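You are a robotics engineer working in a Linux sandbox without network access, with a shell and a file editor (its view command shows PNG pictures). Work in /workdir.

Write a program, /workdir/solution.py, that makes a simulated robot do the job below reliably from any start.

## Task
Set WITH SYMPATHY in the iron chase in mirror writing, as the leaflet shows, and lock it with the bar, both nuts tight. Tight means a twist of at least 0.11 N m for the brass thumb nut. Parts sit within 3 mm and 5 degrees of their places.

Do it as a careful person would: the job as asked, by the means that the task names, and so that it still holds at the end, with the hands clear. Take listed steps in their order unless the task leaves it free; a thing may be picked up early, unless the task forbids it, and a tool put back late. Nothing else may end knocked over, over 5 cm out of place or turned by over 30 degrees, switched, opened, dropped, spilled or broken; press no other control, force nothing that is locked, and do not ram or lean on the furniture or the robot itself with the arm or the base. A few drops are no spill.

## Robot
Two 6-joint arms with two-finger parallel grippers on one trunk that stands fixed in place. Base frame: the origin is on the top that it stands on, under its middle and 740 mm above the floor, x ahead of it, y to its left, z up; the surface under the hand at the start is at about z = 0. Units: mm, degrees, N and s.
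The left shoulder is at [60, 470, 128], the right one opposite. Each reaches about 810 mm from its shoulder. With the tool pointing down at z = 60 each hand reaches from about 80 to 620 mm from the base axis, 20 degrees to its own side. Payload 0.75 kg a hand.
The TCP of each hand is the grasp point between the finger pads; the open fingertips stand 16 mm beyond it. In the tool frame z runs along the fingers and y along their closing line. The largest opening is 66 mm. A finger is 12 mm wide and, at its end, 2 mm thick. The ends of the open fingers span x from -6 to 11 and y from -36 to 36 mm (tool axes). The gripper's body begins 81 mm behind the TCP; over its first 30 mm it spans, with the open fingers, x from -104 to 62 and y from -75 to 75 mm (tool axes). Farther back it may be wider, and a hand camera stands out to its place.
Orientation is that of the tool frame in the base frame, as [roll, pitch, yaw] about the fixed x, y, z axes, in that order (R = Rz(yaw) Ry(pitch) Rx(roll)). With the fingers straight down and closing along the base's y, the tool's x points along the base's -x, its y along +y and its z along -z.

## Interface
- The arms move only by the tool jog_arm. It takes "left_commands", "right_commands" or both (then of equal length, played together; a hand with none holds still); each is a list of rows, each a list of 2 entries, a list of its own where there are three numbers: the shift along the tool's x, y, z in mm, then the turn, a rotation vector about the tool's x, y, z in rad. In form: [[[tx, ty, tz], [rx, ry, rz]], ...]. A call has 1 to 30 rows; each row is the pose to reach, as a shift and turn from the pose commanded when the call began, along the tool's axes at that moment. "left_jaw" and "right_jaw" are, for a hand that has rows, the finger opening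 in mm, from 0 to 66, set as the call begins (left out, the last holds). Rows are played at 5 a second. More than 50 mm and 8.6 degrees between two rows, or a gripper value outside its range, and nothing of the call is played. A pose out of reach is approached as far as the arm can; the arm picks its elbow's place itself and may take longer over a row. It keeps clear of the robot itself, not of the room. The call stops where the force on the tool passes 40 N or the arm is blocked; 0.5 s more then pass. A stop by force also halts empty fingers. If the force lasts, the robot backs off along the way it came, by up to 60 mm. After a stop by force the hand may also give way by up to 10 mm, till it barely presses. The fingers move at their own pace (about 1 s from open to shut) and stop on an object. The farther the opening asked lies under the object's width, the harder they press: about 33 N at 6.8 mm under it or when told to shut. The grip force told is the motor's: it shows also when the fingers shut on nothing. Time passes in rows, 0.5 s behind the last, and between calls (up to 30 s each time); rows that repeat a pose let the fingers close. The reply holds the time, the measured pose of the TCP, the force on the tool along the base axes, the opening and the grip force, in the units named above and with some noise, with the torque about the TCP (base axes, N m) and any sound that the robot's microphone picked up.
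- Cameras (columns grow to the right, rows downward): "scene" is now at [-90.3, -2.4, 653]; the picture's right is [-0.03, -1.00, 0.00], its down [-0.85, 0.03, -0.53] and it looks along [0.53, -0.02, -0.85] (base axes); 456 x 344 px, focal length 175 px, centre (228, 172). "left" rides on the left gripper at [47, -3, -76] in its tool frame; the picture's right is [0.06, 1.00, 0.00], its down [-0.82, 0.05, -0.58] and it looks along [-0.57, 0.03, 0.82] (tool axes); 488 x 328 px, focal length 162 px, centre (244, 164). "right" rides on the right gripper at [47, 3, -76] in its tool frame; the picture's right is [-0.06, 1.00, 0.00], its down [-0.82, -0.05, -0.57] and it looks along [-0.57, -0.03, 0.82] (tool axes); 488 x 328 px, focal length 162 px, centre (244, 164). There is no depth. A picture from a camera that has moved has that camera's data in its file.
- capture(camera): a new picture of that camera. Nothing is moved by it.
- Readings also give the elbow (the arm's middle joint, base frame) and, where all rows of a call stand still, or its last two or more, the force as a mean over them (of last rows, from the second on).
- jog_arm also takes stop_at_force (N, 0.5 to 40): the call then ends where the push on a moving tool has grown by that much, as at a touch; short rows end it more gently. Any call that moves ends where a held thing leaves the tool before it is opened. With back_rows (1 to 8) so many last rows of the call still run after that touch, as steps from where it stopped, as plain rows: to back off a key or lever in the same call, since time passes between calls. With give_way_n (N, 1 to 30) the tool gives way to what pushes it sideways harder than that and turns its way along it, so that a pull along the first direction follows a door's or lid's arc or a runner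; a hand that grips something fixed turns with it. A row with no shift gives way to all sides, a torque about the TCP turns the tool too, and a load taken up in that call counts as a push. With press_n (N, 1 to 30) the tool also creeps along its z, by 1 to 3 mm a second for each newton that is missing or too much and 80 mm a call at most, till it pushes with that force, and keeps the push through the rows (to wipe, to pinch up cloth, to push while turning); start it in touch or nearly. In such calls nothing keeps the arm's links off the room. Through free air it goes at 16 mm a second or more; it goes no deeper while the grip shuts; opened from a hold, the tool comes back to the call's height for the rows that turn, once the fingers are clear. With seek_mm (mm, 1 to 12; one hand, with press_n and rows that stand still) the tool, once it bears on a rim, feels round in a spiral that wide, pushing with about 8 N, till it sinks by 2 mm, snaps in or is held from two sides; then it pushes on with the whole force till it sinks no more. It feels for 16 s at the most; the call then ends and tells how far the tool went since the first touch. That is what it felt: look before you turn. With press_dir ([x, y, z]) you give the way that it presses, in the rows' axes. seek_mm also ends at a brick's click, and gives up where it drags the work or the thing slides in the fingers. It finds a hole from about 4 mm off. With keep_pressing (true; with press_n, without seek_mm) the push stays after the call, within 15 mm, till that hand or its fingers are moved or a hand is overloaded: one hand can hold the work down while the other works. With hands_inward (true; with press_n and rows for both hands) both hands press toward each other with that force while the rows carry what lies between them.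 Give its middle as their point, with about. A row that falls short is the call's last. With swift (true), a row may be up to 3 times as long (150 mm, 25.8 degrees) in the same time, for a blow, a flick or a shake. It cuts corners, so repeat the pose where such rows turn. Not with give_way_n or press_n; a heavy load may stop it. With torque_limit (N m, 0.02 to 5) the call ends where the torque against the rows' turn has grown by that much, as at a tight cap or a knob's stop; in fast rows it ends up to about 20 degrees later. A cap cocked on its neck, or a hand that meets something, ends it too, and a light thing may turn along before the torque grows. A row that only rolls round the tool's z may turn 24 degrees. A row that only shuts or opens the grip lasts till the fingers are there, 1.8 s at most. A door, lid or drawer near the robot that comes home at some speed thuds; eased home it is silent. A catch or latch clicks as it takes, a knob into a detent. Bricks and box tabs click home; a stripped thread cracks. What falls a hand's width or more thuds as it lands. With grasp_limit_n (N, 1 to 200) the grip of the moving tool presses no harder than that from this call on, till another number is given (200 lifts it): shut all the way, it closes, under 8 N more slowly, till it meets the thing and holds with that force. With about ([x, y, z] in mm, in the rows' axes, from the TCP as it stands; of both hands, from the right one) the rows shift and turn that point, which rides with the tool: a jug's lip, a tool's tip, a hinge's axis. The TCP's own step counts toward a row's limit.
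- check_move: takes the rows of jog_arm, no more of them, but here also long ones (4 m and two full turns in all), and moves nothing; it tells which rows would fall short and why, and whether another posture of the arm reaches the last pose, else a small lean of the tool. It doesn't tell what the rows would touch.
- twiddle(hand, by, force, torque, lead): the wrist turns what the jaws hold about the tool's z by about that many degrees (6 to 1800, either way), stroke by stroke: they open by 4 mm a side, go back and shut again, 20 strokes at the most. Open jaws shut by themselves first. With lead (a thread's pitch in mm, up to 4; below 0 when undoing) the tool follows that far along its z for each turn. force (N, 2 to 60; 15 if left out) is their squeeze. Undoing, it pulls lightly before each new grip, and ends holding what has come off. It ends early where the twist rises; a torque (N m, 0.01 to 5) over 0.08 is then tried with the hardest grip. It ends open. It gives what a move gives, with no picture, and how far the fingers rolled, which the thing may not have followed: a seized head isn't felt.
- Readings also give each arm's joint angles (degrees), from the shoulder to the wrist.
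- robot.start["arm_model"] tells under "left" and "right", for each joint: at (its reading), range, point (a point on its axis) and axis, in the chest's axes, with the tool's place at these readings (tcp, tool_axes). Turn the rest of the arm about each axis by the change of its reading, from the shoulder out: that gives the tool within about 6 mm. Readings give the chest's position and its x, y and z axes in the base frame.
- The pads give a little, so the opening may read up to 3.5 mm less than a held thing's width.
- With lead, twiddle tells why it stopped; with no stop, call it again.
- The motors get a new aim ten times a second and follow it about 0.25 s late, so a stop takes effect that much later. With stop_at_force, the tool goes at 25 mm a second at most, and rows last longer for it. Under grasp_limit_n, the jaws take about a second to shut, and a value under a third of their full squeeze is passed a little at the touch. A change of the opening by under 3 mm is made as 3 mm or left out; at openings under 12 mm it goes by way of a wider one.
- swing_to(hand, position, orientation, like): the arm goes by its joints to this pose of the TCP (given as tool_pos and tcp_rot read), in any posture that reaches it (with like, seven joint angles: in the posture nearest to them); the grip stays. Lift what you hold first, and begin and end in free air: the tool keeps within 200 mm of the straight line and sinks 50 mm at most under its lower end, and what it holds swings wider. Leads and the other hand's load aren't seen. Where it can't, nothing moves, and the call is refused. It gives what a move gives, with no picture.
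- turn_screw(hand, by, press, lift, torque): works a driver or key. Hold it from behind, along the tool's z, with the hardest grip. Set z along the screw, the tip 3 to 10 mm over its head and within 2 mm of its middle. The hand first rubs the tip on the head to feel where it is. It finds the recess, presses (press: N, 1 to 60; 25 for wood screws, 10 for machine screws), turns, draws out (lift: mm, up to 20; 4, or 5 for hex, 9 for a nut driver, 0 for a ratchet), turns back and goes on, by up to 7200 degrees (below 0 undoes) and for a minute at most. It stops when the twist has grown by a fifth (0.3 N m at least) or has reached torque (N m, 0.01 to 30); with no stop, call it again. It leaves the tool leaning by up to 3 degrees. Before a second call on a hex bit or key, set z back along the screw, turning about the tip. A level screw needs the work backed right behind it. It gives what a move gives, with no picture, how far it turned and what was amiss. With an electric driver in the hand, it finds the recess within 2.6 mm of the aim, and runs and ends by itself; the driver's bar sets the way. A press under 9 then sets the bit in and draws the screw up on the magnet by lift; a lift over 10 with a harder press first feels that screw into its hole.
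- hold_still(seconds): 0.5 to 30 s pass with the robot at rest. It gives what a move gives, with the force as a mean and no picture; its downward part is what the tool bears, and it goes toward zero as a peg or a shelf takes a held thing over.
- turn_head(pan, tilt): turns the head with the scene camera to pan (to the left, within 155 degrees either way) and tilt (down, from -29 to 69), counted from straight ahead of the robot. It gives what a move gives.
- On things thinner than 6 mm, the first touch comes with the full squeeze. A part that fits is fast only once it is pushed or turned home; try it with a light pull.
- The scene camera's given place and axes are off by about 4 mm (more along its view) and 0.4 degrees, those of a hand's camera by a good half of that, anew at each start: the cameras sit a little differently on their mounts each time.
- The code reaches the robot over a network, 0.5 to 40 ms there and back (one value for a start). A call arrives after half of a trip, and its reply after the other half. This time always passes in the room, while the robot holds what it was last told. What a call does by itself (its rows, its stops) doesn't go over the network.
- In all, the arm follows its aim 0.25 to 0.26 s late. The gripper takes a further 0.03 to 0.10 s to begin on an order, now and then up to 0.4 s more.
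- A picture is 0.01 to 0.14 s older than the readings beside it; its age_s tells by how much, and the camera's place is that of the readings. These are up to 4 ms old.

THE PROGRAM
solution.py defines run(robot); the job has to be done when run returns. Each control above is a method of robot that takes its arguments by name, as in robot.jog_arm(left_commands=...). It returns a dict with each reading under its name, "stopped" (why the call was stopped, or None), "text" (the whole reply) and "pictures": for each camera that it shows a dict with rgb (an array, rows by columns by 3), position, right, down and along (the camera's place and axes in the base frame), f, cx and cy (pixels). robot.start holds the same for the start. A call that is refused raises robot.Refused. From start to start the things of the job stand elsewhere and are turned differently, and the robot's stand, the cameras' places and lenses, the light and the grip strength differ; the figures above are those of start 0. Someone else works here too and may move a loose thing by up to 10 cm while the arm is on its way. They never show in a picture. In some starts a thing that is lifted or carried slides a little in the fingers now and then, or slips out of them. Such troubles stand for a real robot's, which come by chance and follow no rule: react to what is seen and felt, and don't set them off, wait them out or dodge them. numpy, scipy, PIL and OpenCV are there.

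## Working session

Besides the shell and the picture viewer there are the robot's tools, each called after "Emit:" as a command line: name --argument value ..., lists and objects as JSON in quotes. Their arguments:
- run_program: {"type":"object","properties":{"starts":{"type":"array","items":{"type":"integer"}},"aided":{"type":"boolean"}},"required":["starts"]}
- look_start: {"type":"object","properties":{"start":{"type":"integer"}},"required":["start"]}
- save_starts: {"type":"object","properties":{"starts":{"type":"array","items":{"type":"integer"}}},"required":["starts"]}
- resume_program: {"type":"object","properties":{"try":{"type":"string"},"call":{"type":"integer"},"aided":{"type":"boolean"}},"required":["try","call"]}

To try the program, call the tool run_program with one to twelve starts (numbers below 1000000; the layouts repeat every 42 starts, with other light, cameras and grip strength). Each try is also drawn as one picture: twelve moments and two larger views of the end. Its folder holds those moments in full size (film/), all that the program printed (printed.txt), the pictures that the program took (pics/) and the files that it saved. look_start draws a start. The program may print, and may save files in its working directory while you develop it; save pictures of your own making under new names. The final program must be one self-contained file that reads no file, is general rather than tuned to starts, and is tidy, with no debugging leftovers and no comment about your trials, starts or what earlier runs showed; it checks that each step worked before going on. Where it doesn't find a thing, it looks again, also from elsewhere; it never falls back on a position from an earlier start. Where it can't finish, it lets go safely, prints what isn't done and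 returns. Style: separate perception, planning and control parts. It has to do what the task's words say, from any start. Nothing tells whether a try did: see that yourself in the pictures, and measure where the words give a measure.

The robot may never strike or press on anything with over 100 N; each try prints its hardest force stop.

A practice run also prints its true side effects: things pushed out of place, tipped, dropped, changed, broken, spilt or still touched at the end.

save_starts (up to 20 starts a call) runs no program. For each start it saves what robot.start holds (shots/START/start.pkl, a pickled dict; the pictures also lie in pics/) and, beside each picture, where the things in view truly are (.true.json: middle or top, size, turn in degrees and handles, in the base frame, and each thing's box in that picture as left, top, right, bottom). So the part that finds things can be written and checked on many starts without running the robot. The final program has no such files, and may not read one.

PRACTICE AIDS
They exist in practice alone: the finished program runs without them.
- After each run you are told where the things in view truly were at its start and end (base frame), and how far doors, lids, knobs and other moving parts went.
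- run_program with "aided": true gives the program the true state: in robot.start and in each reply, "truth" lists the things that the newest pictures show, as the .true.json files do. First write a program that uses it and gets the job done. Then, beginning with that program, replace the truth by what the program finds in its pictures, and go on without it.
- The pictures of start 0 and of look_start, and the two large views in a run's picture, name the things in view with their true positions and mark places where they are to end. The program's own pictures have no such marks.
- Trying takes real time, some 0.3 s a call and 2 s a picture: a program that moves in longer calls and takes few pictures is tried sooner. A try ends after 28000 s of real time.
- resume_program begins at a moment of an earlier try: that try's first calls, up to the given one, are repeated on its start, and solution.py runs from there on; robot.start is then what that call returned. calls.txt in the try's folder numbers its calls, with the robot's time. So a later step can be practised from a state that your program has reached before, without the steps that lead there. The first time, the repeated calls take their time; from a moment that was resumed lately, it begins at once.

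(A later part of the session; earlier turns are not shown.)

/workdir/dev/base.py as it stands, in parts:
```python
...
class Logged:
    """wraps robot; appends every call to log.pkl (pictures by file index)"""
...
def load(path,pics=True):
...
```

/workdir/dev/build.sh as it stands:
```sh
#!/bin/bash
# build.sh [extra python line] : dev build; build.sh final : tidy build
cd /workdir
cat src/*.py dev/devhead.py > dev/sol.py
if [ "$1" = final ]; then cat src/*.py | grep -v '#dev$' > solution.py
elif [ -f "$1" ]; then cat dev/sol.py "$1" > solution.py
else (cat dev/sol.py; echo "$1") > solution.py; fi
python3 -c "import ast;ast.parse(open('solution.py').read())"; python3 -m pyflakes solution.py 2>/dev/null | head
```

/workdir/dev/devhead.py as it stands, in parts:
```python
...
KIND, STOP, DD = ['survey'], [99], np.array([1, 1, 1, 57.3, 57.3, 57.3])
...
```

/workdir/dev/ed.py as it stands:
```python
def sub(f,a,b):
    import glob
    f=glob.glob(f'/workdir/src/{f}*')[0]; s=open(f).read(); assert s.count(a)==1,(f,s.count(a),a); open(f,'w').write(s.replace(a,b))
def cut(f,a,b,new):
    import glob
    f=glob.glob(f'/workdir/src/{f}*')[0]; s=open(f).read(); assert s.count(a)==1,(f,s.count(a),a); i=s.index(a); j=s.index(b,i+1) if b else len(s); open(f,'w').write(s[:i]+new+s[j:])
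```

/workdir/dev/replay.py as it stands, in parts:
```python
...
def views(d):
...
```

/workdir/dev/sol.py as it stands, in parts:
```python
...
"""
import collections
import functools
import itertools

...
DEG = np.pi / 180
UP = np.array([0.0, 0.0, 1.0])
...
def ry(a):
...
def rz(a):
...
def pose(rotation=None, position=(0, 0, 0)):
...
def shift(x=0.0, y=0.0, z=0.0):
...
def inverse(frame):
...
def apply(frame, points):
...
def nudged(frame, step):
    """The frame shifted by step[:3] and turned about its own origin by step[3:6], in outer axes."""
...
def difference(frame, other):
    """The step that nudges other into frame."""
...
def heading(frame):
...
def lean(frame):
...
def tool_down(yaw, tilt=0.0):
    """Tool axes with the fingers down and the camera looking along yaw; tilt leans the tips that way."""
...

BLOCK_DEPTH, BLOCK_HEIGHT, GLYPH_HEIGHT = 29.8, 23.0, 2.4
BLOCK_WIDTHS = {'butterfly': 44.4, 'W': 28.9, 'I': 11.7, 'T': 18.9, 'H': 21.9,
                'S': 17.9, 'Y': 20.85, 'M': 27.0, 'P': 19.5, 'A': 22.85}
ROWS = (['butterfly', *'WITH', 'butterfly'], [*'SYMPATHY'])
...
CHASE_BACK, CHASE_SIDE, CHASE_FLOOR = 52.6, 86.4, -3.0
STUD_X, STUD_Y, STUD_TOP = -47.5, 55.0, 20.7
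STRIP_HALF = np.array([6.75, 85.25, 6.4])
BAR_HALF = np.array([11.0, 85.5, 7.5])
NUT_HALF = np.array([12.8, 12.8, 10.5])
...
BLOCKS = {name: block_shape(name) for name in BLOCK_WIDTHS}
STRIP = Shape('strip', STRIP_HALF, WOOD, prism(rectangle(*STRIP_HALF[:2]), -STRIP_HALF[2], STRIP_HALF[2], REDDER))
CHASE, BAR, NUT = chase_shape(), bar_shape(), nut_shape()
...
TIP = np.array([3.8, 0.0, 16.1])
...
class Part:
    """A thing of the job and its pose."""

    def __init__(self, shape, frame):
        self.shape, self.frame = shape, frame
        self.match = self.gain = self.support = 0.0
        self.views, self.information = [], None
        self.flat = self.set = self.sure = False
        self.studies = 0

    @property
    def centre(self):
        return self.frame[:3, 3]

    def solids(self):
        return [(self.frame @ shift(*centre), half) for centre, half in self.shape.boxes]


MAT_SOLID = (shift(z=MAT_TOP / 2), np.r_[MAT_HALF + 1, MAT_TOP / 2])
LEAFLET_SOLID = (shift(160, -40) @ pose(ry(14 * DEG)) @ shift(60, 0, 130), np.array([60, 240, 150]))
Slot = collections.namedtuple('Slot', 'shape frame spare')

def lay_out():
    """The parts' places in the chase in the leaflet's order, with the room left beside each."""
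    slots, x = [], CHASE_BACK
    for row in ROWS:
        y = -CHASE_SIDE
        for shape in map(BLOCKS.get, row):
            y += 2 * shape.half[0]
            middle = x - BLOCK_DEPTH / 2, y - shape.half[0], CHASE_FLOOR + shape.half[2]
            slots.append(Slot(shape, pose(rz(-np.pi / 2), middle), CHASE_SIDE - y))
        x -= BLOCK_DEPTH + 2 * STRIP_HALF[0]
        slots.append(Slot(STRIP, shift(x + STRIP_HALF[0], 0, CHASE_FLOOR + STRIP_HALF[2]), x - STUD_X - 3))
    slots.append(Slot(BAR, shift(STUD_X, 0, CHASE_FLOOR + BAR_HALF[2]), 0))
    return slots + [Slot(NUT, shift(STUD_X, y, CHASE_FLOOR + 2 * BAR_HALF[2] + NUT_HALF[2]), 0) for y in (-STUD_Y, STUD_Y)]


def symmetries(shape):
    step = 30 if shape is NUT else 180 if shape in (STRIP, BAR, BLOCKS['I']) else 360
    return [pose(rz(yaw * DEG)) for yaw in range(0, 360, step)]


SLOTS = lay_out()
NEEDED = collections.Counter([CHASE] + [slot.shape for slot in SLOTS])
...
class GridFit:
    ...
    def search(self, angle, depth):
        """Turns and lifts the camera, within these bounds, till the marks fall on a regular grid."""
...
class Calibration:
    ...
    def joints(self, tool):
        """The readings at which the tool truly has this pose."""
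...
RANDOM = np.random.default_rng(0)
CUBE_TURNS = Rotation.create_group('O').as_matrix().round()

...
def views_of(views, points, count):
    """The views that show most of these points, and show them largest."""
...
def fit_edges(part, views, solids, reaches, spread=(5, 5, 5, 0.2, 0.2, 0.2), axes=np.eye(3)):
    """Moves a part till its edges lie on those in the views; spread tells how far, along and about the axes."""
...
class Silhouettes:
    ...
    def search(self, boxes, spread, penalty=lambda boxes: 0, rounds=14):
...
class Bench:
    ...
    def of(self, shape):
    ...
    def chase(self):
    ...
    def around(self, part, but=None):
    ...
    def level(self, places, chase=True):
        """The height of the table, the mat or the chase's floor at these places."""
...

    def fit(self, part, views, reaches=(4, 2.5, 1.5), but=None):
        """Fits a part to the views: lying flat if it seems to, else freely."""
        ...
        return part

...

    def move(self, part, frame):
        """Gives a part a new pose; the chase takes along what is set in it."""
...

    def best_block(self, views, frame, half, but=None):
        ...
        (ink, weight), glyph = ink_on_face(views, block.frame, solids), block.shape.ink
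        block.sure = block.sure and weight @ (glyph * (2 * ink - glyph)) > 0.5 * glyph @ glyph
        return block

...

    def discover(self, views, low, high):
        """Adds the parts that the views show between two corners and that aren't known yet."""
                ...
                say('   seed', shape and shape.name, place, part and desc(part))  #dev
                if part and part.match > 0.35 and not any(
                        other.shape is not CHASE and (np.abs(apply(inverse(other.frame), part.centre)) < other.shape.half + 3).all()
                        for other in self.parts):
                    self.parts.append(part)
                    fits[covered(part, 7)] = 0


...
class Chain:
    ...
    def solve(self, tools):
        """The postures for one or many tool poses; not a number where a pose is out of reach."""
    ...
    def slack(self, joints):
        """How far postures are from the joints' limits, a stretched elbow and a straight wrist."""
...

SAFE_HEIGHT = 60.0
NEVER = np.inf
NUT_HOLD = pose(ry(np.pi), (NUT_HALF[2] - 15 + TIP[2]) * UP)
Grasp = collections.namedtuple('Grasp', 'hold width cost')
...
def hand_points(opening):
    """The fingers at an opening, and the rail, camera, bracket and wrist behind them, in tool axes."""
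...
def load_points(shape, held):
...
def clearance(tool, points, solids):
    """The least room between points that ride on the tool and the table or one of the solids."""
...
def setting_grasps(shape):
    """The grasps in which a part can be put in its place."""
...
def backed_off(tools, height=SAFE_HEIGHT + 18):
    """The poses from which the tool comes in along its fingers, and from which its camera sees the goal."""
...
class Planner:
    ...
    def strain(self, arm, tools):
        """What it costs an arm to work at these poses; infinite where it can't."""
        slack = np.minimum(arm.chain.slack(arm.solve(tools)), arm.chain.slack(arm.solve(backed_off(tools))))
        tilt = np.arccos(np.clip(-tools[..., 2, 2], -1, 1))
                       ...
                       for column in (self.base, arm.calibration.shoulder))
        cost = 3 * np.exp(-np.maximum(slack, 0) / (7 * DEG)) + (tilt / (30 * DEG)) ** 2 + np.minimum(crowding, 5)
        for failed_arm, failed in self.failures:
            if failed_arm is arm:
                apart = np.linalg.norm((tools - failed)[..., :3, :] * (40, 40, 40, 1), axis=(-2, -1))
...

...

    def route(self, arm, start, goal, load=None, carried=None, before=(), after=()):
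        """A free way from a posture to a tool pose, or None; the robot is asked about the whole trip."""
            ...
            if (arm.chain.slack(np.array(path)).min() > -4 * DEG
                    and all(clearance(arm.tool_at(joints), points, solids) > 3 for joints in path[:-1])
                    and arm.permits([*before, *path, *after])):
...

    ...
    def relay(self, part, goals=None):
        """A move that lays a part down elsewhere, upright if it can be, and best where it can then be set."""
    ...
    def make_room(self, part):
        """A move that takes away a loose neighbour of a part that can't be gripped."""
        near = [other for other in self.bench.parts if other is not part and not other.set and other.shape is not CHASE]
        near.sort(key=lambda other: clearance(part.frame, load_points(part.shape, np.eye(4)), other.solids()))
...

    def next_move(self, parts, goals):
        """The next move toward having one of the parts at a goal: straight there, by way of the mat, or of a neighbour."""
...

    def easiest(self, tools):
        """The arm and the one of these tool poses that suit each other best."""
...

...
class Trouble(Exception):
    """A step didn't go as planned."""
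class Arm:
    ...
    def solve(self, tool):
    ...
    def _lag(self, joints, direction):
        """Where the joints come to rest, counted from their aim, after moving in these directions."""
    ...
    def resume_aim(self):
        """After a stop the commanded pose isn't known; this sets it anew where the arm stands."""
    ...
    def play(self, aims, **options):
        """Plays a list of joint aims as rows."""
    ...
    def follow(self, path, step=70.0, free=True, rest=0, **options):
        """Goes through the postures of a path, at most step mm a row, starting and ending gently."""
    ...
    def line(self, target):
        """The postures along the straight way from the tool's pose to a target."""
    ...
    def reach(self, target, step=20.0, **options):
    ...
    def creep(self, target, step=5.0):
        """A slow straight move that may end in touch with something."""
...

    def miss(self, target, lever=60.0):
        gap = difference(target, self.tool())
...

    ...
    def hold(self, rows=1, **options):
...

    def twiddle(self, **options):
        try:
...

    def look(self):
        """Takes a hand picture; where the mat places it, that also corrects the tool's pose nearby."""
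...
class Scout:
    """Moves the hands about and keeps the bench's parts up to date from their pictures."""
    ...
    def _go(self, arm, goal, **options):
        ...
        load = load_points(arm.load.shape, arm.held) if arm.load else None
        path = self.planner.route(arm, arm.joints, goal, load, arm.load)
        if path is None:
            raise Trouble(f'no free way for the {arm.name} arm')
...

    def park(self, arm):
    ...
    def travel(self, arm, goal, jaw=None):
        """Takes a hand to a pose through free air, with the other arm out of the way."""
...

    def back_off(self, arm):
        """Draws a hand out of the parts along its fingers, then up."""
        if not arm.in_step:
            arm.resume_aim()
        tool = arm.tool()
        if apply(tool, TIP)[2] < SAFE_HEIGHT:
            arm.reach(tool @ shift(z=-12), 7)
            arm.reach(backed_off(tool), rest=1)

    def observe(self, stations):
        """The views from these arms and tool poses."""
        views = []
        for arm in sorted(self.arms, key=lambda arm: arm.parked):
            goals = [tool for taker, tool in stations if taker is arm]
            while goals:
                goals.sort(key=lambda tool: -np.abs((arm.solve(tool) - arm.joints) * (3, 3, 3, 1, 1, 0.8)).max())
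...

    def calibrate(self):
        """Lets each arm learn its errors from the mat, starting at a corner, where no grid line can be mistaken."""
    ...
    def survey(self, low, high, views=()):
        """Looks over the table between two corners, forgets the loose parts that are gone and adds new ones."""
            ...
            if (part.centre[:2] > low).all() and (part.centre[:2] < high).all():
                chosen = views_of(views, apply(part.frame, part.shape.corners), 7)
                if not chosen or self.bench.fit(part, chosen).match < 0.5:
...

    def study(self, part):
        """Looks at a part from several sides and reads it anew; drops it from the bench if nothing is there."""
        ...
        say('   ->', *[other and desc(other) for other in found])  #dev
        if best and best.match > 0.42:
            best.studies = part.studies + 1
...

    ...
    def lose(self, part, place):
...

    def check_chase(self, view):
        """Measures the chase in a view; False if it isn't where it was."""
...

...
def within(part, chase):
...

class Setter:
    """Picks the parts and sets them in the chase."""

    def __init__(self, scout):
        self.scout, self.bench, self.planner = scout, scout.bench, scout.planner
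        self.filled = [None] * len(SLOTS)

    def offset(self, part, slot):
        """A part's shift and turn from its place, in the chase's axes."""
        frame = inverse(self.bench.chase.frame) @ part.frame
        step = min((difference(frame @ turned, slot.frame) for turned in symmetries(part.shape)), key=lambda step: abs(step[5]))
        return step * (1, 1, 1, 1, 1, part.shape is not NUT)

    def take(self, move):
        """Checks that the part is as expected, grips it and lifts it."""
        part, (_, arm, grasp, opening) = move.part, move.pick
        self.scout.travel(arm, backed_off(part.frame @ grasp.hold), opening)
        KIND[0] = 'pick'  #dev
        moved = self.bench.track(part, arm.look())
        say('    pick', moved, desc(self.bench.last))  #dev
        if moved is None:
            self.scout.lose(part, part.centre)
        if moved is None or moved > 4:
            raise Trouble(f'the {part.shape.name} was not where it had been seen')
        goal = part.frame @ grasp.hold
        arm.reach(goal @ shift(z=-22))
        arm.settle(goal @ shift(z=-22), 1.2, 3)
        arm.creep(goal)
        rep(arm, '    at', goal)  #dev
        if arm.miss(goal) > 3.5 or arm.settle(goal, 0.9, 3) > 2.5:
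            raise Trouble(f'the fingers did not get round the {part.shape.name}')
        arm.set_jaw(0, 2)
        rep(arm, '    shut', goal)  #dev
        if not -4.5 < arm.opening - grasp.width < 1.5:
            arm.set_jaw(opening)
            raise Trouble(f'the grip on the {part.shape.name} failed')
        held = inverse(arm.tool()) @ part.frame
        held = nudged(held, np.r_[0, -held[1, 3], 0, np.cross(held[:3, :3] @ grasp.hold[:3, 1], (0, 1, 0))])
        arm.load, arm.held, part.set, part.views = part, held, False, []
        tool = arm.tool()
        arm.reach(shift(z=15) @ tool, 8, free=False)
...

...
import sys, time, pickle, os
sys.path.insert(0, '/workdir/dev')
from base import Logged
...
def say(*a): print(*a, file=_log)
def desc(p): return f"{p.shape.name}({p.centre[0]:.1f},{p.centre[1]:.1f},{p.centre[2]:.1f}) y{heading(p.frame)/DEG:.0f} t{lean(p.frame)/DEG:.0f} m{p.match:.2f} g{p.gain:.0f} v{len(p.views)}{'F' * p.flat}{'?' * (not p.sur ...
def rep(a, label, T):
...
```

```bash
cd /workdir
cat > tmp/e.py <<'E'
import sys; sys.path.insert(0,'/workdir/dev')
from ed import *
# shapes: physical sizes for the lay-out
cut('20',"def lay_out():","def symmetries",'''def lay_out():
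    """The parts' places in the chase in the leaflet's order, with the room left beside each."""
    slots, x, depth, width = [], CHASE_BACK, BLOCK_DEPTH + ROUNDING, 2 * (STRIP_HALF[0] + ROUNDING)
    for row in ROWS:
        y = -CHASE_SIDE
        for shape in map(BLOCKS.get, row):
            y += 2 * shape.half[0] + ROUNDING / 2
            middle = x - depth / 2, y - shape.half[0], CHASE_FLOOR + shape.half[2]
            slots.append(Slot(shape, pose(rz(-np.pi / 2), middle), CHASE_SIDE - y))
        x -= depth + width
        slots.append(Slot(STRIP, shift(x + width / 2, 0, CHASE_FLOOR + STRIP_HALF[2]), x - STUD_X - 3))
    slots.append(Slot(BAR, shift(STUD_X, 0, CHASE_FLOOR + BAR_HALF[2]), 0))
    nut_height = CHASE_FLOOR + 2 * BAR_HALF[2] + NUT_HALF[2]
    return slots + [Slot(NUT, shift(STUD_X, y, nut_height), 0) for y in (-STUD_Y, STUD_Y)]


''')
sub('20',"BLOCK_DEPTH, BLOCK_HEIGHT, GLYPH_HEIGHT = 29.8, 23.0, 2.4\n","# Sizes are those of the outlines in a picture; the rounded edges make the wood a little larger than that.\nBLOCK_DEPTH, BLOCK_HEIGHT, GLYPH_HEIGHT, ROUNDING = 29.8, 23.0, 2.4, 0.25\n")
sub('20','''    def solids(self):
        return [(self.frame @ shift(*centre), half) for centre, half in self.shape.boxes]
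''','''    @property
    def corners(self):
        return apply(self.frame, self.shape.corners)

    def solids(self):
        return [(self.frame @ shift(*centre), half) for centre, half in self.shape.boxes]
''')
sub('20',"shift(160, -40) @ pose(ry(14 * DEG)) @ shift(60, 0, 130), np.array([60, 240, 150])","shift(160, -40) @ pose(ry(14 * DEG)) @ shift(60, 0, 130), np.array([60, 240, 150])")
# perception
cut('40',"    def fit(self, part, views","    def move(self",'''    def _laid_flat(self, shape, frame):
        """The part lying on the face that is nearly down in this pose; None if there is no such face."""
        axis = np.abs(frame[2, :3]).argmax()
        upright = frame[:3, axis] * np.sign(frame[2, axis])
        gap = self.level(frame[:3, 3], shape is not CHASE) + shape.half[axis] - frame[2, 3]
        if np.delete(np.abs(frame[2, :3]) * shape.half, axis).max() > 3 or abs(gap) > 5:
            return None
        return Part(shape, nudged(frame, np.r_[gap * UP, np.cross(upright, UP)]))

    def fit(self, part, views, reaches=(4, 2.5, 1.5), but=None):
        """Fits a part to the views: lying flat if it seems to, else freely."""
        solids, start = self.around(part, but), part.frame
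        fit_edges(part, views, solids, reaches, (3, 3, 1.5, 0.04, 0.04, 0.2) if part.flat else (4, 4, 4, 0.2, 0.2, 0.2))
        if part.shape in (STRIP, BAR):
            rolls = [part.frame @ pose(ry(angle * DEG)) for angle in range(0, 360, 90 if part.shape is STRIP else 180)]
            part.frame = min(rolls, key=lean)
        part.flat, part.views = False, views
        for frame, near in ((part.frame, (2, 1.5)), (start, reaches)):
            flat = None if part.flat else self._laid_flat(part.shape, frame)
            if flat and fit_edges(flat, views, solids, near, FLAT).match > 0.85 * part.match:
                part.frame, part.match, part.gain, part.flat = flat.frame, flat.match, flat.gain, True
        part.sure = part.match > 0.55 and (part.sure or part.shape.name not in BLOCKS)
        return part

    def track(self, part, view):
        """Fits a part to a new view, starting from where it was. Returns how far off that was, None if it's gone."""
        spread = FLAT if part.flat else (2.5, 2.5, 1.2, 0.05, 0.05, 0.1)
        found = fit_edges(Part(part.shape, part.frame), [view], self.around(part), (4, 2.5, 1.5), spread)
        self.last = found  #dev
        if found.match < np.clip(0.6 * part.match, 0.38, 0.5):
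            return None
        moved = np.linalg.norm(found.corners - part.corners, axis=1).max()
        part.frame, part.views = found.frame, part.views[-7:] * int(moved < 2.5) + [view]
        return moved

    def read_again(self, part):
        """Reads a block anew from its views. True if it is the same block, lying the same way."""
        found = self.best_block(part.views, part.frame, part.shape.half, part)
        if found is None:
            return True
        same = found.shape is part.shape and any(
            np.linalg.norm(difference(found.frame @ turned, part.frame)[3:]) < 0.5 for turned in symmetries(part.shape))
        say('    read', same, desc(found))  #dev
        if not same and found.gain > fit_edges(Part(part.shape, part.frame), part.views, self.around(part), (1.5,)).gain:
            self.parts[self.parts.index(part)] = found
            return False
        part.sure = found.sure and same
        return True

''')
sub('40',"CUBE_TURNS = ","FLAT = (3, 3, 1e-3, 1e-5, 1e-5, 0.15)\nCUBE_TURNS = ")
sub('40',"block.sure = block.sure and weight @","block.sure = block.match > 0.55 and weight @")
sub('40','''                if part and part.match > 0.35 and not any(
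                        other.shape is not CHASE and (np.abs(apply(inverse(other.frame), part.centre)) < other.shape.half + 3).all()
                        for other in self.parts):
''','''                if part and part.match > 0.35 and self.has_room(part):
''')
sub('40','''    def discover(self''','''    def has_room(self, part):
        """Whether a part can be there: it neither floats nor lies in another."""
        others = [other for other in self.parts if other is not part]
        inside = any((np.abs(apply(inverse(other.frame), part.centre)) < other.shape.half + 3).all()
                     for other in others if other.shape is not CHASE)
        return not inside and clearance(part.frame, load_points(part.shape, np.eye(4)), self.around(part)) < 7

    def discover(self''')
# planning
sub('60',"+ np.minimum(crowding, 5)\n","+ np.minimum(crowding, 5)\n        cost = cost + (np.maximum(65 * DEG - np.nan_to_num(joints[..., 2]), 0) / (25 * DEG)) ** 2\n")
sub('60',"        slack = np.minimum(arm.chain.slack(arm.solve(tools)), ","        joints = arm.solve(tools)\n        slack = np.minimum(arm.chain.slack(joints), ")
sub('60',"def route(self, arm, start, goal, load=None, carried=None, before=(), after=()):","def route(self, arm, start, goal, load=None, carried=None, before=(), after=(), room=4.0):")
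sub('60',"points, solids) > 3 for","points, solids) > room for")
cut('60',"        near = [other for other in self.bench.parts if other is not part","    def next_move",'''        points = load_points(part.shape, np.eye(4))
        gaps = {other: clearance(shift(z=50) @ part.frame, points, [(shift(z=50) @ frame, half) for frame, half in other.solids()])
                for other in self.bench.parts if other is not part and not other.set and other.shape is not CHASE}
        near = sorted((other for other in gaps if gaps[other] < 20), key=gaps.get)
        return next(filter(None, map(self.relay, near[:3])), None)

''')
sub('60',"    def easiest(self, tools):",'''    def push(self, slot):
        """The arm and the tool pose at which open fingers just touch a strip that lies in its place."""
        tools, tips = [], hand_points(PUSH_OPENING)[:, :3]
        for tilt in np.array([-10, 0, 10, 20]) * DEG:
            tool = pose(tool_down(0, tilt), (0, 0, 6 - STRIP_HALF[2])) @ shift(*-TIP)
            low = apply(tool, tips)[apply(tool, tips)[:, 2] < STRIP_HALF[2] + 1]
            tools.append(self.bench.chase.frame @ slot.frame @ shift(-low[:, 0].max() - STRIP_HALF[0] - ROUNDING) @ tool)
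        return self.easiest(tools)

    def easiest(self, tools):''')
sub('60',"SAFE_HEIGHT = 60.0\n","SAFE_HEIGHT = 60.0\nPUSH_OPENING = 56\n")
# arm
cut('70',"    def miss(self","    def twiddle",'''    def miss(self, target, give=0.0):
        """How far the tool is from a pose; heights within give count as right."""
        gap = difference(target, self.tool())
        return max(np.hypot(np.linalg.norm(gap[:2]), max(abs(gap[2]) - give, 0)), 55 * np.linalg.norm(gap[3:]))

    def settle(self, target, tolerance, give=0.5, tries=6):
        """Closes in on a near pose: joints that are well off are made to slip, the others to creep."""
        for _ in range(tries):
            goal = self.solve(shift(z=np.clip((self.tool() - target)[2, 3], -give / 2, give / 2)) @ target)
            if np.isnan(goal).any() or self.miss(target, give) < tolerance:
                break
            push = np.clip((goal - self.joints) / (0.1 * DEG), -1, 1)
            kick, rest = goal - self._lag(goal, push), goal - self._lag(goal, 0)
            self.play([(self.aim + kick) / 2, kick, kick, (kick + rest) / 2, rest, rest])
            self.bias += 0.3 * (np.abs(push) == 1) * np.clip(self.joints - goal, -0.3 * DEG, 0.3 * DEG)
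            rep(self, '      settle', target)  #dev
        return self.miss(target, give)

    def set_jaw(self, width):
        """Moves the fingers while the joints are aimed so that they neither press nor slip."""
        if not self.in_step:
            self.resume_aim()
        rest = self.joints - self._lag(self.joints, 0)
        self.play([(self.aim + rest) / 2, rest])
        self.play([rest] * 2, **{self.name + '_jaw': float(np.clip(width, 0, 66))})

''')
E
python3 tmp/e.py; grep -n "SAFE_HEIGHT\|def clearance\|def load_points\|def box_points" src/*
```

```text
src/60_plan.py:3:SAFE_HEIGHT = 60.0
src/60_plan.py:12:def box_points(low, high, spacing, radius):
src/60_plan.py:32:def load_points(shape, held):
src/60_plan.py:37:def clearance(tool, points, solids):
src/60_plan.py:90:def backed_off(tools, height=SAFE_HEIGHT + 18):
src/60_plan.py:136:        tools[1:-1, 2, 3] += np.maximum(min(SAFE_HEIGHT + 15, max(lowest[0], lowest[-1], SAFE_HEIGHT)) - lowest[1:-1], 0)
src/80_job.py:54:        if apply(tool, TIP)[2] < SAFE_HEIGHT:
src/80_job.py:204:        arm.reach(shift(z=max(SAFE_HEIGHT - part.centre[2] + part.shape.half.min() + 10, 30)) @ tool, free=False)
```

```bash
cd /workdir; cat > tmp/e.py <<'E'
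import sys; sys.path.insert(0,'/workdir/dev')
from ed import *
sub('80','''        path = self.planner.route(arm, arm.joints, goal, load, arm.load)
        if path is None:''','''        path = (self.planner.route(arm, arm.joints, goal, load, arm.load)
                or self.planner.route(arm, arm.joints, goal, load, arm.load, room=0.1))
        if path is None:''')
cut('80',"    def back_off(self, arm):","    def observe",'''    def back_off(self, arm):
        """Draws a hand out of the parts: an empty one along its fingers, a loaded one straight up."""
        if not arm.in_step:
            arm.resume_aim()
        tool = arm.tool()
        if arm.load:
            rise = SAFE_HEIGHT - 12 - apply(tool @ arm.held, arm.load.shape.corners)[:, 2].min()
            if rise > 0:
                arm.reach(shift(z=min(rise, 15)) @ tool, 8, free=False)
                arm.follow(arm.line(shift(z=rise) @ tool) + [arm.solve(backed_off(tool))], 20, free=False)
        elif apply(tool, TIP)[2] < SAFE_HEIGHT:
            arm.reach(tool @ shift(z=-12), 7)
            arm.reach(backed_off(tool), rest=1)

''')
sub('80',"views_of(views, apply(part.frame, part.shape.corners), 7)","views_of(views, part.corners, 7)")
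sub('80',"if best and best.match > 0.42:","if best and best.match > 0.42 and self.bench.has_room(best):")
sub('80','''    def check_chase(self, view):''','''    def confirm(self, part, view, read):
        """Checks in a close view that a part is still where it was, and that a block is the one it was taken for."""
        moved = self.bench.track(part, view)
        say('    pick', moved, desc(self.bench.last))  #dev
        if moved is None:
            self.lose(part, part.centre)
        if moved is None or moved > 4:
            raise Trouble(f'the {part.shape.name} was not where it had been seen')
        if read and not self.bench.read_again(part):
            raise Trouble(f'the {part.shape.name} had been misread')
        if read and not part.sure and part.studies < 2:
            self.study(part)
            raise Trouble(f'the {part.shape.name} could not be read')

    def find_again(self, part, view, expected):
        """Measures a part that has just been put down or pushed."""
        part.frame = expected
        self.bench.fit(part, [view], (5, 3, 2, 1.5))
        say('    rest', desc(part), difference(part.frame, expected) * DD)  #dev
        if part.match < 0.55:
            count = len(self.bench.parts)
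            self.study(part)
            if len(self.bench.parts) < count:
                self.search(part.shape, expected[:3, 3])
        elif part.shape.name in BLOCKS and not part.sure:
            self.bench.read_again(part)

    def check_chase(self, view):''')
cut('80',"class Setter:",None,'''class Setter:
    """Picks the parts and sets them in the chase."""

    def __init__(self, scout):
        self.scout, self.bench, self.planner = scout, scout.bench, scout.planner
        self.filled = [None] * len(SLOTS)

    def offset(self, part, index):
        """A part's shift and turn from its place, in the chase's axes."""
        frame = inverse(self.bench.chase.frame) @ part.frame
        steps = [difference(frame @ turned, SLOTS[index].frame) for turned in symmetries(part.shape)]
        return min(steps, key=lambda step: abs(step[5])) * (1, 1, 1, 1, 1, part.shape is not NUT)

    def is_placed(self, part, index):
        """Whether a part lies so near its place that what follows will bring it home."""
        x, y, z, *angles = self.offset(part, index)
        if part.shape is NUT:
            return np.hypot(x, y) < 2.5 and -2 < z < 9 and np.linalg.norm(angles) < 10 * DEG
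        if part.shape is STRIP:
            return -30 < x < 3 and abs(y) < 4 and part.flat and abs(z) < 2 and abs(angles[2]) < 10 * DEG
        if part.shape is BAR:
            return np.hypot(x, y) < 2 and z + STUD_Y * abs(angles[0]) < 3
        closing = SLOTS[index + 1].shape is not STRIP and SLOTS[index + 1].spare < 10
        return -3.5 < x < 2 and -2 < y < (1.3 if closing else 3.5) and z < 2 and np.linalg.norm(angles) < 4 * DEG

    def mark_set(self, part, index):
        say('HOME', index, part.shape.name, self.offset(part, index) * DD, 't', max(arm.reply['clock'] for arm in self.scout.arms), f'cpu {time.process_time():.0f}')  #dev
        self.filled[index], part.set = part, True

    def enclose(self, arm, goal):
        """Brings open fingers round a part."""
        arm.reach(goal @ shift(z=-22))
        arm.settle(goal @ shift(z=-22), 1.2, 3, 3)
        arm.creep(goal)
        rep(arm, '    at', goal)  #dev
        if arm.miss(goal) > 5 or arm.settle(goal, 0.9, 0.7, 5) > 2.5:
            raise Trouble('the fingers did not get round a part')

    def take(self, move):
        """Checks that the part is as expected, grips it and lifts it."""
        part, (_, arm, grasp, opening) = move.part, move.pick
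        self.scout.travel(arm, backed_off(part.frame @ grasp.hold), opening)
        KIND[0] = 'pick'  #dev
        self.scout.confirm(part, arm.look(), move.rest is None and part.shape.name in BLOCKS)
        self.enclose(arm, part.frame @ grasp.hold)
        arm.set_jaw(0)
        rep(arm, '    shut', part.frame @ grasp.hold)  #dev
        if not -4.5 < arm.opening - grasp.width < 1.5:
            arm.set_jaw(opening)
            raise Trouble(f'the grip on the {part.shape.name} failed')
        held = inverse(arm.tool()) @ part.frame
        held = nudged(held, np.r_[0, -held[1, 3], 0, np.cross(held[:3, :3] @ grasp.hold[:3, 1], (0, 1, 0))])
        arm.load, arm.held, part.views = part, held, []
        self.scout.back_off(arm)

    def check_load(self, arm):
        """Measures in a new picture how the part sits in the fingers. Returns the view."""
        KIND[0] = 'held'  #dev
        view, part = arm.look(), arm.load
        tool, tries = arm.tool(), []
        for reaches, spread in (((4, 2.5, 1.5), (1, 0.3, 1.2, 0.01, 0.1, 0.015)),
                                ((12, 8, 4, 2.5, 1.5), (3, 0.3, 3, 0.01, 0.2, 0.015))):
            if not tries or tries[0].match < 0.6:
                tries.append(fit_edges(Part(part.shape, part.frame), [view], [], reaches, spread, tool[:3, :3]))
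        best = max(tries, key=lambda found: found.gain)
        say('    held', f'm{best.match:.2f} n{best.support:.0f}', tries.index(best), difference(inverse(tool) @ best.frame, arm.held) * DD, arm.opening)  #dev
        if best.match < 0.4:
            raise Trouble(f'the {part.shape.name} is not seen in the fingers')
        part.frame, arm.held = best.frame, inverse(tool) @ best.frame
        return view

    def let_go(self, arm, spare=11):
        part = arm.load
        part.frame, part.flat = arm.tool() @ arm.held, False
        arm.load = None
        arm.set_jaw(arm.opening + spare)
        self.scout.back_off(arm)

    def check_rest(self, arm, part, expected):
        KIND[0] = 'rest'  #dev
        view = arm.look()
        if within(part, self.bench.chase):
            self.scout.check_chase(view)
        self.scout.find_again(part, view, expected)

    def lay_down(self, arm, target, rest):
        part = arm.load
        self.scout.travel(arm, shift(z=55) @ target @ inverse(arm.held))
        with contextlib.suppress(Trouble):
            self.check_load(arm)
        goal = shift(z=1) @ target @ inverse(arm.held)
        arm.reach(shift(z=14) @ goal)
        arm.creep(goal)
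        rep(arm, '    down', goal)  #dev
        self.let_go(arm)
        self.check_rest(arm, part, rest)

    def _tool(self, arm, target, x, y, z, roll=0.0):
        """The tool's pose that has the load so far from a target, in the chase's axes."""
        return self.bench.chase.frame @ nudged(target, np.array([x, y, z, roll, 0, 0])) @ inverse(arm.held)

    def _aim(self, arm):
        if not self.scout.check_chase(self.check_load(arm)):
            raise Trouble('the chase is not where it was')

    def _bring(self, arm, target, *offset, limit=3.0, give=3.0):
        """Creeps with the load to an offset from a target; it must get there within a limit."""
        goal = self._tool(arm, target, *offset)
        arm.creep(goal, 4)
        rep(arm, '    bring' + str(np.round(offset[:3], 1)), goal)  #dev
        if arm.miss(goal, give) > limit:
            raise Trouble(f'the {arm.load.shape.name} met something on its way')

    def set_block(self, arm, index, target):
        """Lowers a block beside its place and slides it against the back and its neighbour.

        The last of a row has no room beside it: it slides in from the front, along the side wall."""
        spare, front = SLOTS[index].spare, -BLOCK_DEPTH
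        neighbour = index > 0 and SLOTS[index - 1].shape is not STRIP
        gap = max(self.offset(self.filled[index - 1], index - 1)[1], 0) if neighbour else 0
        if spare > 10:
            way = [(-4, gap + 4, 3), (1.5, gap + 3, 6), (1.2, -2.2, 6)]
        else:
            way = [(front - 4, spare - 4, 3), (front - 3, spare + 1.5, 6), (front + 5, spare + 1, 3.8),
                   (1.5, spare + 0.6, 6), (1, spare / 2, 6)]
        self.scout.travel(arm, self._tool(arm, target, *way[0][:2], 45))
        self._aim(arm)
        arm.reach(self._tool(arm, target, *way[0][:2], 28), 12)
        for x, y, limit in way:
            self._bring(arm, target, x, y, 1.5, limit=limit)
        self.let_go(arm)

    def set_strip(self, arm, index, target):
        """Dips one end of a strip in, touches the wall with it, and lays the strip a finger's room from the type."""
        back = min(SLOTS[index].spare - 1.3, 15)
        entry, roll = -back + 3 * (back < 15), 3 * DEG
        self.scout.travel(arm, self._tool(arm, target, entry, 3.5, 45))
        self._aim(arm)
        arm.reach(self._tool(arm, target, entry, 3.5, 30, roll), 12)
        self._bring(arm, target, entry, 3.5, 12.3, roll)
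        self._bring(arm, target, entry, -2.3, 12.3, roll, limit=6)
        self._bring(arm, target, -back, -1, 3, limit=4)
        self.let_go(arm, 5)

    def push_strip(self, part, index):
        """Pushes a strip that lies in the chase up to the type, which packs the row."""
        choice = self.planner.push(SLOTS[index])
        if choice is None:
            raise Trouble('the strip is out of reach')
        arm, tool = choice[0], inverse(self.bench.chase.frame) @ choice[1]
        self.scout.travel(arm, backed_off(self.bench.chase.frame @ shift(-15) @ tool), PUSH_OPENING)
        self.check_rest(arm, part, part.frame)
        if part not in self.bench.parts or not self.is_placed(part, index):
            raise Trouble('the strip does not lie flat in the chase')
        chase, behind = self.bench.chase.frame, self.offset(part, index)[0] - 7
        arm.reach(chase @ shift(behind, 0, 16) @ tool)
        for ahead in (behind, 5.5, -5):
            arm.creep(chase @ shift(ahead) @ tool)
            rep(arm, '    push', chase @ tool)  #dev
        self.scout.back_off(arm)
        self.check_rest(arm, part, chase @ SLOTS[index].frame)
        step = self.offset(part, index)
        for k in range(index):  #dev
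            if self.filled[k] and self.filled[k].shape is not STRIP and k > index - 9:  #dev
                b = fit_edges(Part(self.filled[k].shape, self.filled[k].frame), part.views[-1:], self.bench.around(self.filled[k]), (4, 2.5, 1.5), FLAT)  #dev
                say('      row', k, f'm{b.match:.2f} n{b.support:.0f}', self.offset(b, k)[[0, 1, 5]] * (1, 1, 57.3))  #dev
        if part in self.bench.parts and part.flat and step[0] - STRIP_HALF[1] * abs(step[5]) > -1.2:
            self.mark_set(part, index)

    def thread_on(self, arm, target, holes):
        """Brings the load's holes over the studs and lowers it a little, again and again till they are in."""
        above = STUD_TOP - target[2, 3] + arm.load.shape.half[2]
        feet = np.array([(0, y, -arm.load.shape.half[2]) for y in holes])
        self.scout.travel(arm, self._tool(arm, target, 0, 0, above + 22))
        self._aim(arm)
        for attempt in range(14):
            dither = rz(2.4 * attempt)[:2, 0] * 0.5 * max(attempt - 2, 0) ** 0.5
            arm.reach(self._tool(arm, target, *dither, above + 4), 6)
            self._aim(arm)
            arm.settle(self._tool(arm, target, *dither, above + 3), 0.4, 1.5)
            rep(arm, '    over', self._tool(arm, target, *dither, above + 3))  #dev
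            arm.creep(self._tool(arm, target, *dither, above - 5), 2)
            rep(arm, '    peck', self._tool(arm, target, *dither, above))  #dev
            self._aim(arm)
            holes_at = apply(inverse(self.bench.chase.frame) @ arm.load.frame, feet)
            say('    holes', (holes_at - (STUD_X, 0, STUD_TOP)).ravel())  #dev
            if holes_at[:, 2].max() < STUD_TOP - 1.7:
                return
        raise Trouble(f'the {arm.load.shape.name} would not go on')

    def set_bar(self, arm, index, target):
        self.thread_on(arm, target, (-STUD_Y, STUD_Y))
        self._bring(arm, target, 0, 0, 7, limit=2, give=2.5)
        self.let_go(arm, 5)

    def set_nut(self, arm, index, target):
        self.thread_on(arm, target, (0,))
        part, arm.load = arm.load, None
        self.turn_nut(arm, part, index)

    def turn_nut(self, arm, part, index):
        """Gives the nut between the fingers up to two turns, and marks it as set once it is down and tight."""
        height = self.offset(part, index)[2]
        reply = arm.twiddle(by=720, lead=1.0, torque=0.2)
        say('    twiddle', reply['clock'], reply['stopped'], [l for l in reply['text'].split('\\n') if not l.startswith(('left', 'right', 'clock', 'chest', 'head'))], reply[arm.name + '_torque'], arm.opening)  #dev
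        rep(arm, '    after', part.frame @ pose(rz(heading(inverse(part.frame) @ arm.tool()) - np.pi)) @ NUT_HOLD)  #dev
        arm.set_jaw(40)
        self.scout.back_off(arm)
        self.check_rest(arm, part, self.bench.chase.frame @ shift(z=max(height - 2, 0)) @ SLOTS[index].frame)
        say('    nut', self.offset(part, index) * DD)  #dev
        if reply.get('fingers rolled', 720) < 700 and self.offset(part, index)[2] < 1.5:
            self.mark_set(part, index)

    def tighten(self, part, index):
        seat = shift(z=max(self.offset(part, index)[2], 0)) @ SLOTS[index].frame
        choice = self.planner.easiest([self.bench.chase.frame @ seat @ grasp.hold for grasp in setting_grasps(NUT)])
        if choice is None:
            raise Trouble('the nut is out of reach')
        arm, tool = choice[0], inverse(self.bench.chase.frame) @ choice[1]
        self.scout.travel(arm, backed_off(choice[1]), 40)
        self.scout.check_chase(arm.look())
        self.enclose(arm, self.bench.chase.frame @ tool)
        self.turn_nut(arm, part, index)

    def fill(self, index):
        """Does the next step toward having a slot filled."""
        slot, chase = SLOTS[index], self.bench.chase
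        loose = [part for part in self.bench.of(slot.shape) if not part.set]
        for part in loose:
            if self.is_placed(part, index):
                return {STRIP: self.push_strip, NUT: self.tighten}.get(slot.shape, self.mark_set)(part, index)
        inside = [part for part in self.bench.parts if not part.set and part is not chase and within(part, chase)]
        strays = [part for part in inside if part not in loose]
        parts = [part for part in loose if part in inside] or [part for part in loose if part.sure] or loose
        if strays or not parts:
            return self.carry(self.planner.relay(strays[0]), index) if strays else self.look_for(slot.shape, index)
        self.carry(self.planner.next_move(parts, [chase.frame @ slot.frame @ turned for turned in symmetries(slot.shape)]), index)

    def carry(self, move, index):
        if move is None:
            raise Trouble('no way was found to grip a part')
        part, arm, origin = move.part, move.pick.arm, move.part.frame
        say(f'move {index} {desc(part)} {arm.name} cost {move.cost:.1f} open {move.pick.opening} tilt {lean(part.frame @ move.pick.grasp.hold @ pose(ry(np.pi))) / DEG:.0f}', 'direct' if move.rest is None else move.target[:3, 3])  #dev
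        target = inverse(self.bench.chase.frame) @ move.target
        try:
            self.take(move)
            if move.rest is not None:
                return self.lay_down(arm, move.target, move.rest)
            {STRIP: self.set_strip, BAR: self.set_bar, NUT: self.set_nut}.get(part.shape, self.set_block)(arm, index, target)
            if part.shape is not NUT:
                self.check_rest(arm, part, part.frame if part.shape is STRIP else self.bench.chase.frame @ target)
        except Trouble as trouble:
            say('trouble', trouble)  #dev
            self.planner.failures.append((arm, origin @ move.pick.grasp.hold))
            if arm.load:
                self.put_back(arm, origin)
            raise

    def put_back(self, arm, origin):
        """After trouble, takes what a hand still holds back to where it lay, or looks for what it has lost."""
        part = arm.load
        for _ in range(3):
            with contextlib.suppress(Trouble):
                arm.set_jaw(0)
                if arm.opening < 5:
                    break
                self.scout.back_off(arm)
                self.lay_down(arm, origin, origin)
            if not arm.load:
                return
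        place = arm.tool()[:3, 3]
        self.empty_hand(arm)
        self.scout.lose(part, place)

    def empty_hand(self, arm):
        """Lowers what a hand may hold straight down, lets go of it and backs off."""
        if arm.load and arm.opening > 5:
            bottom = apply(arm.tool() @ arm.held, arm.load.shape.corners)[:, 2].min()
            with contextlib.suppress(Trouble):
                arm.creep(shift(z=self.bench.level(arm.tool()[:3, 3]) - bottom) @ arm.tool())
        if arm.load:
            arm.load = None
            arm.set_jaw(arm.opening + 10)
        self.scout.back_off(arm)

    def look_for(self, shape, index):
        """Looks closer at the parts that may have been misread, turns them up, or else looks everywhere."""
        doubtful = [part for part in self.bench.parts if not part.set and part.shape is not CHASE
                    and (not part.sure or len(self.bench.of(part.shape)) > NEEDED[part.shape])]
        part = min(doubtful, key=lambda part: part.studies, default=None)
        if part and part.studies < 2:
            self.scout.study(part)
        elif part and not part.sure and part.studies < 4 and lean(part.frame) > 45 * DEG:
            part.studies += 1
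            self.carry(self.planner.relay(part), index)
        else:
            self.scout.survey(self.scout.LOW, self.scout.HIGH)

    def work(self):
        steps = collections.Counter()
        for k in range(START[0]): self.filled[k] = False  #dev
        while None in self.filled:
            index = self.filled.index(None)
            if index >= STOP[0]: return  #dev
            steps[index] += 1
            if steps[index] > 16:
                raise Trouble(f'the {SLOTS[index].shape.name} could not be set')
            try:
                self.fill(index)
            except Trouble as trouble:
                say('TROUBLE', trouble)  #dev
                for arm in self.scout.arms:
                    with contextlib.suppress(Trouble):
                        self.empty_hand(arm)


def run(robot):
    robot = Logged(robot)  #dev
    scout = Scout(robot)
    try:
        scout.survey(scout.LOW, scout.HIGH, scout.calibrate())
        Setter(scout).work()
    except Trouble as trouble:
        print('Not done:', trouble)
    for arm in scout.arms:
        scout.park(arm)
''')
sub('10',"import collections\n","import collections\nimport contextlib\n")
E
python3 tmp/e.py; sed -i 's/^KIND, STOP, DD = .*/KIND, STOP, START, DD = ["survey"], [99], [0], np.array([1, 1, 1, 57.3, 57.3, 57.3])/' dev/devhead.py; dev/build.sh "START[0]=16"; cat dev/base.py | grep -A28 "class Logged"
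```

```text
class Logged:
    """wraps robot; appends every call to log.pkl (pictures by file index)"""
    def __init__(s,robot):
        s._r=robot; s.start=robot.start; s.Refused=robot.Refused; s._f=open('log.pkl','wb'); s._n=0; s._dump('start',{},robot.start)
    def _dump(s,n,k,r):
        if isinstance(r,dict):
            r={a:b for a,b in r.items()}
            if 'pictures' in r: r['pictures']={c:{a:(cv2.imencode('.png',b)[1] if a=='rgb' else b) for a,b in p.items()} for c,p in r['pictures'].items()}
        pickle.dump((n,k,r),s._f); s._f.flush()
    def note(s,name,**k): s._dump('note:'+name,k,None)
    def __getattr__(s,name):
        def f(**k):
            try: r=getattr(s._r,name)(**k)
            except s.Refused as e:
                s._dump('refused:'+name,k,str(e)); raise
            s._dump(name,k,r); return r
        return f
def load(path,pics=True):
    out=[]
    with open(path+'/log.pkl','rb') as f:
        while True:
            try: n,k,r=pickle.load(f)
            except (EOFError,pickle.UnpicklingError): break
            if pics and isinstance(r,dict):
                for p in r.get('pictures',{}).values(): p['rgb']=cv2.imdecode(p['rgb'],1)
            out.append((n,k,r))
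    return out
class Arm0:
    def __init__(s,robot,h):
```

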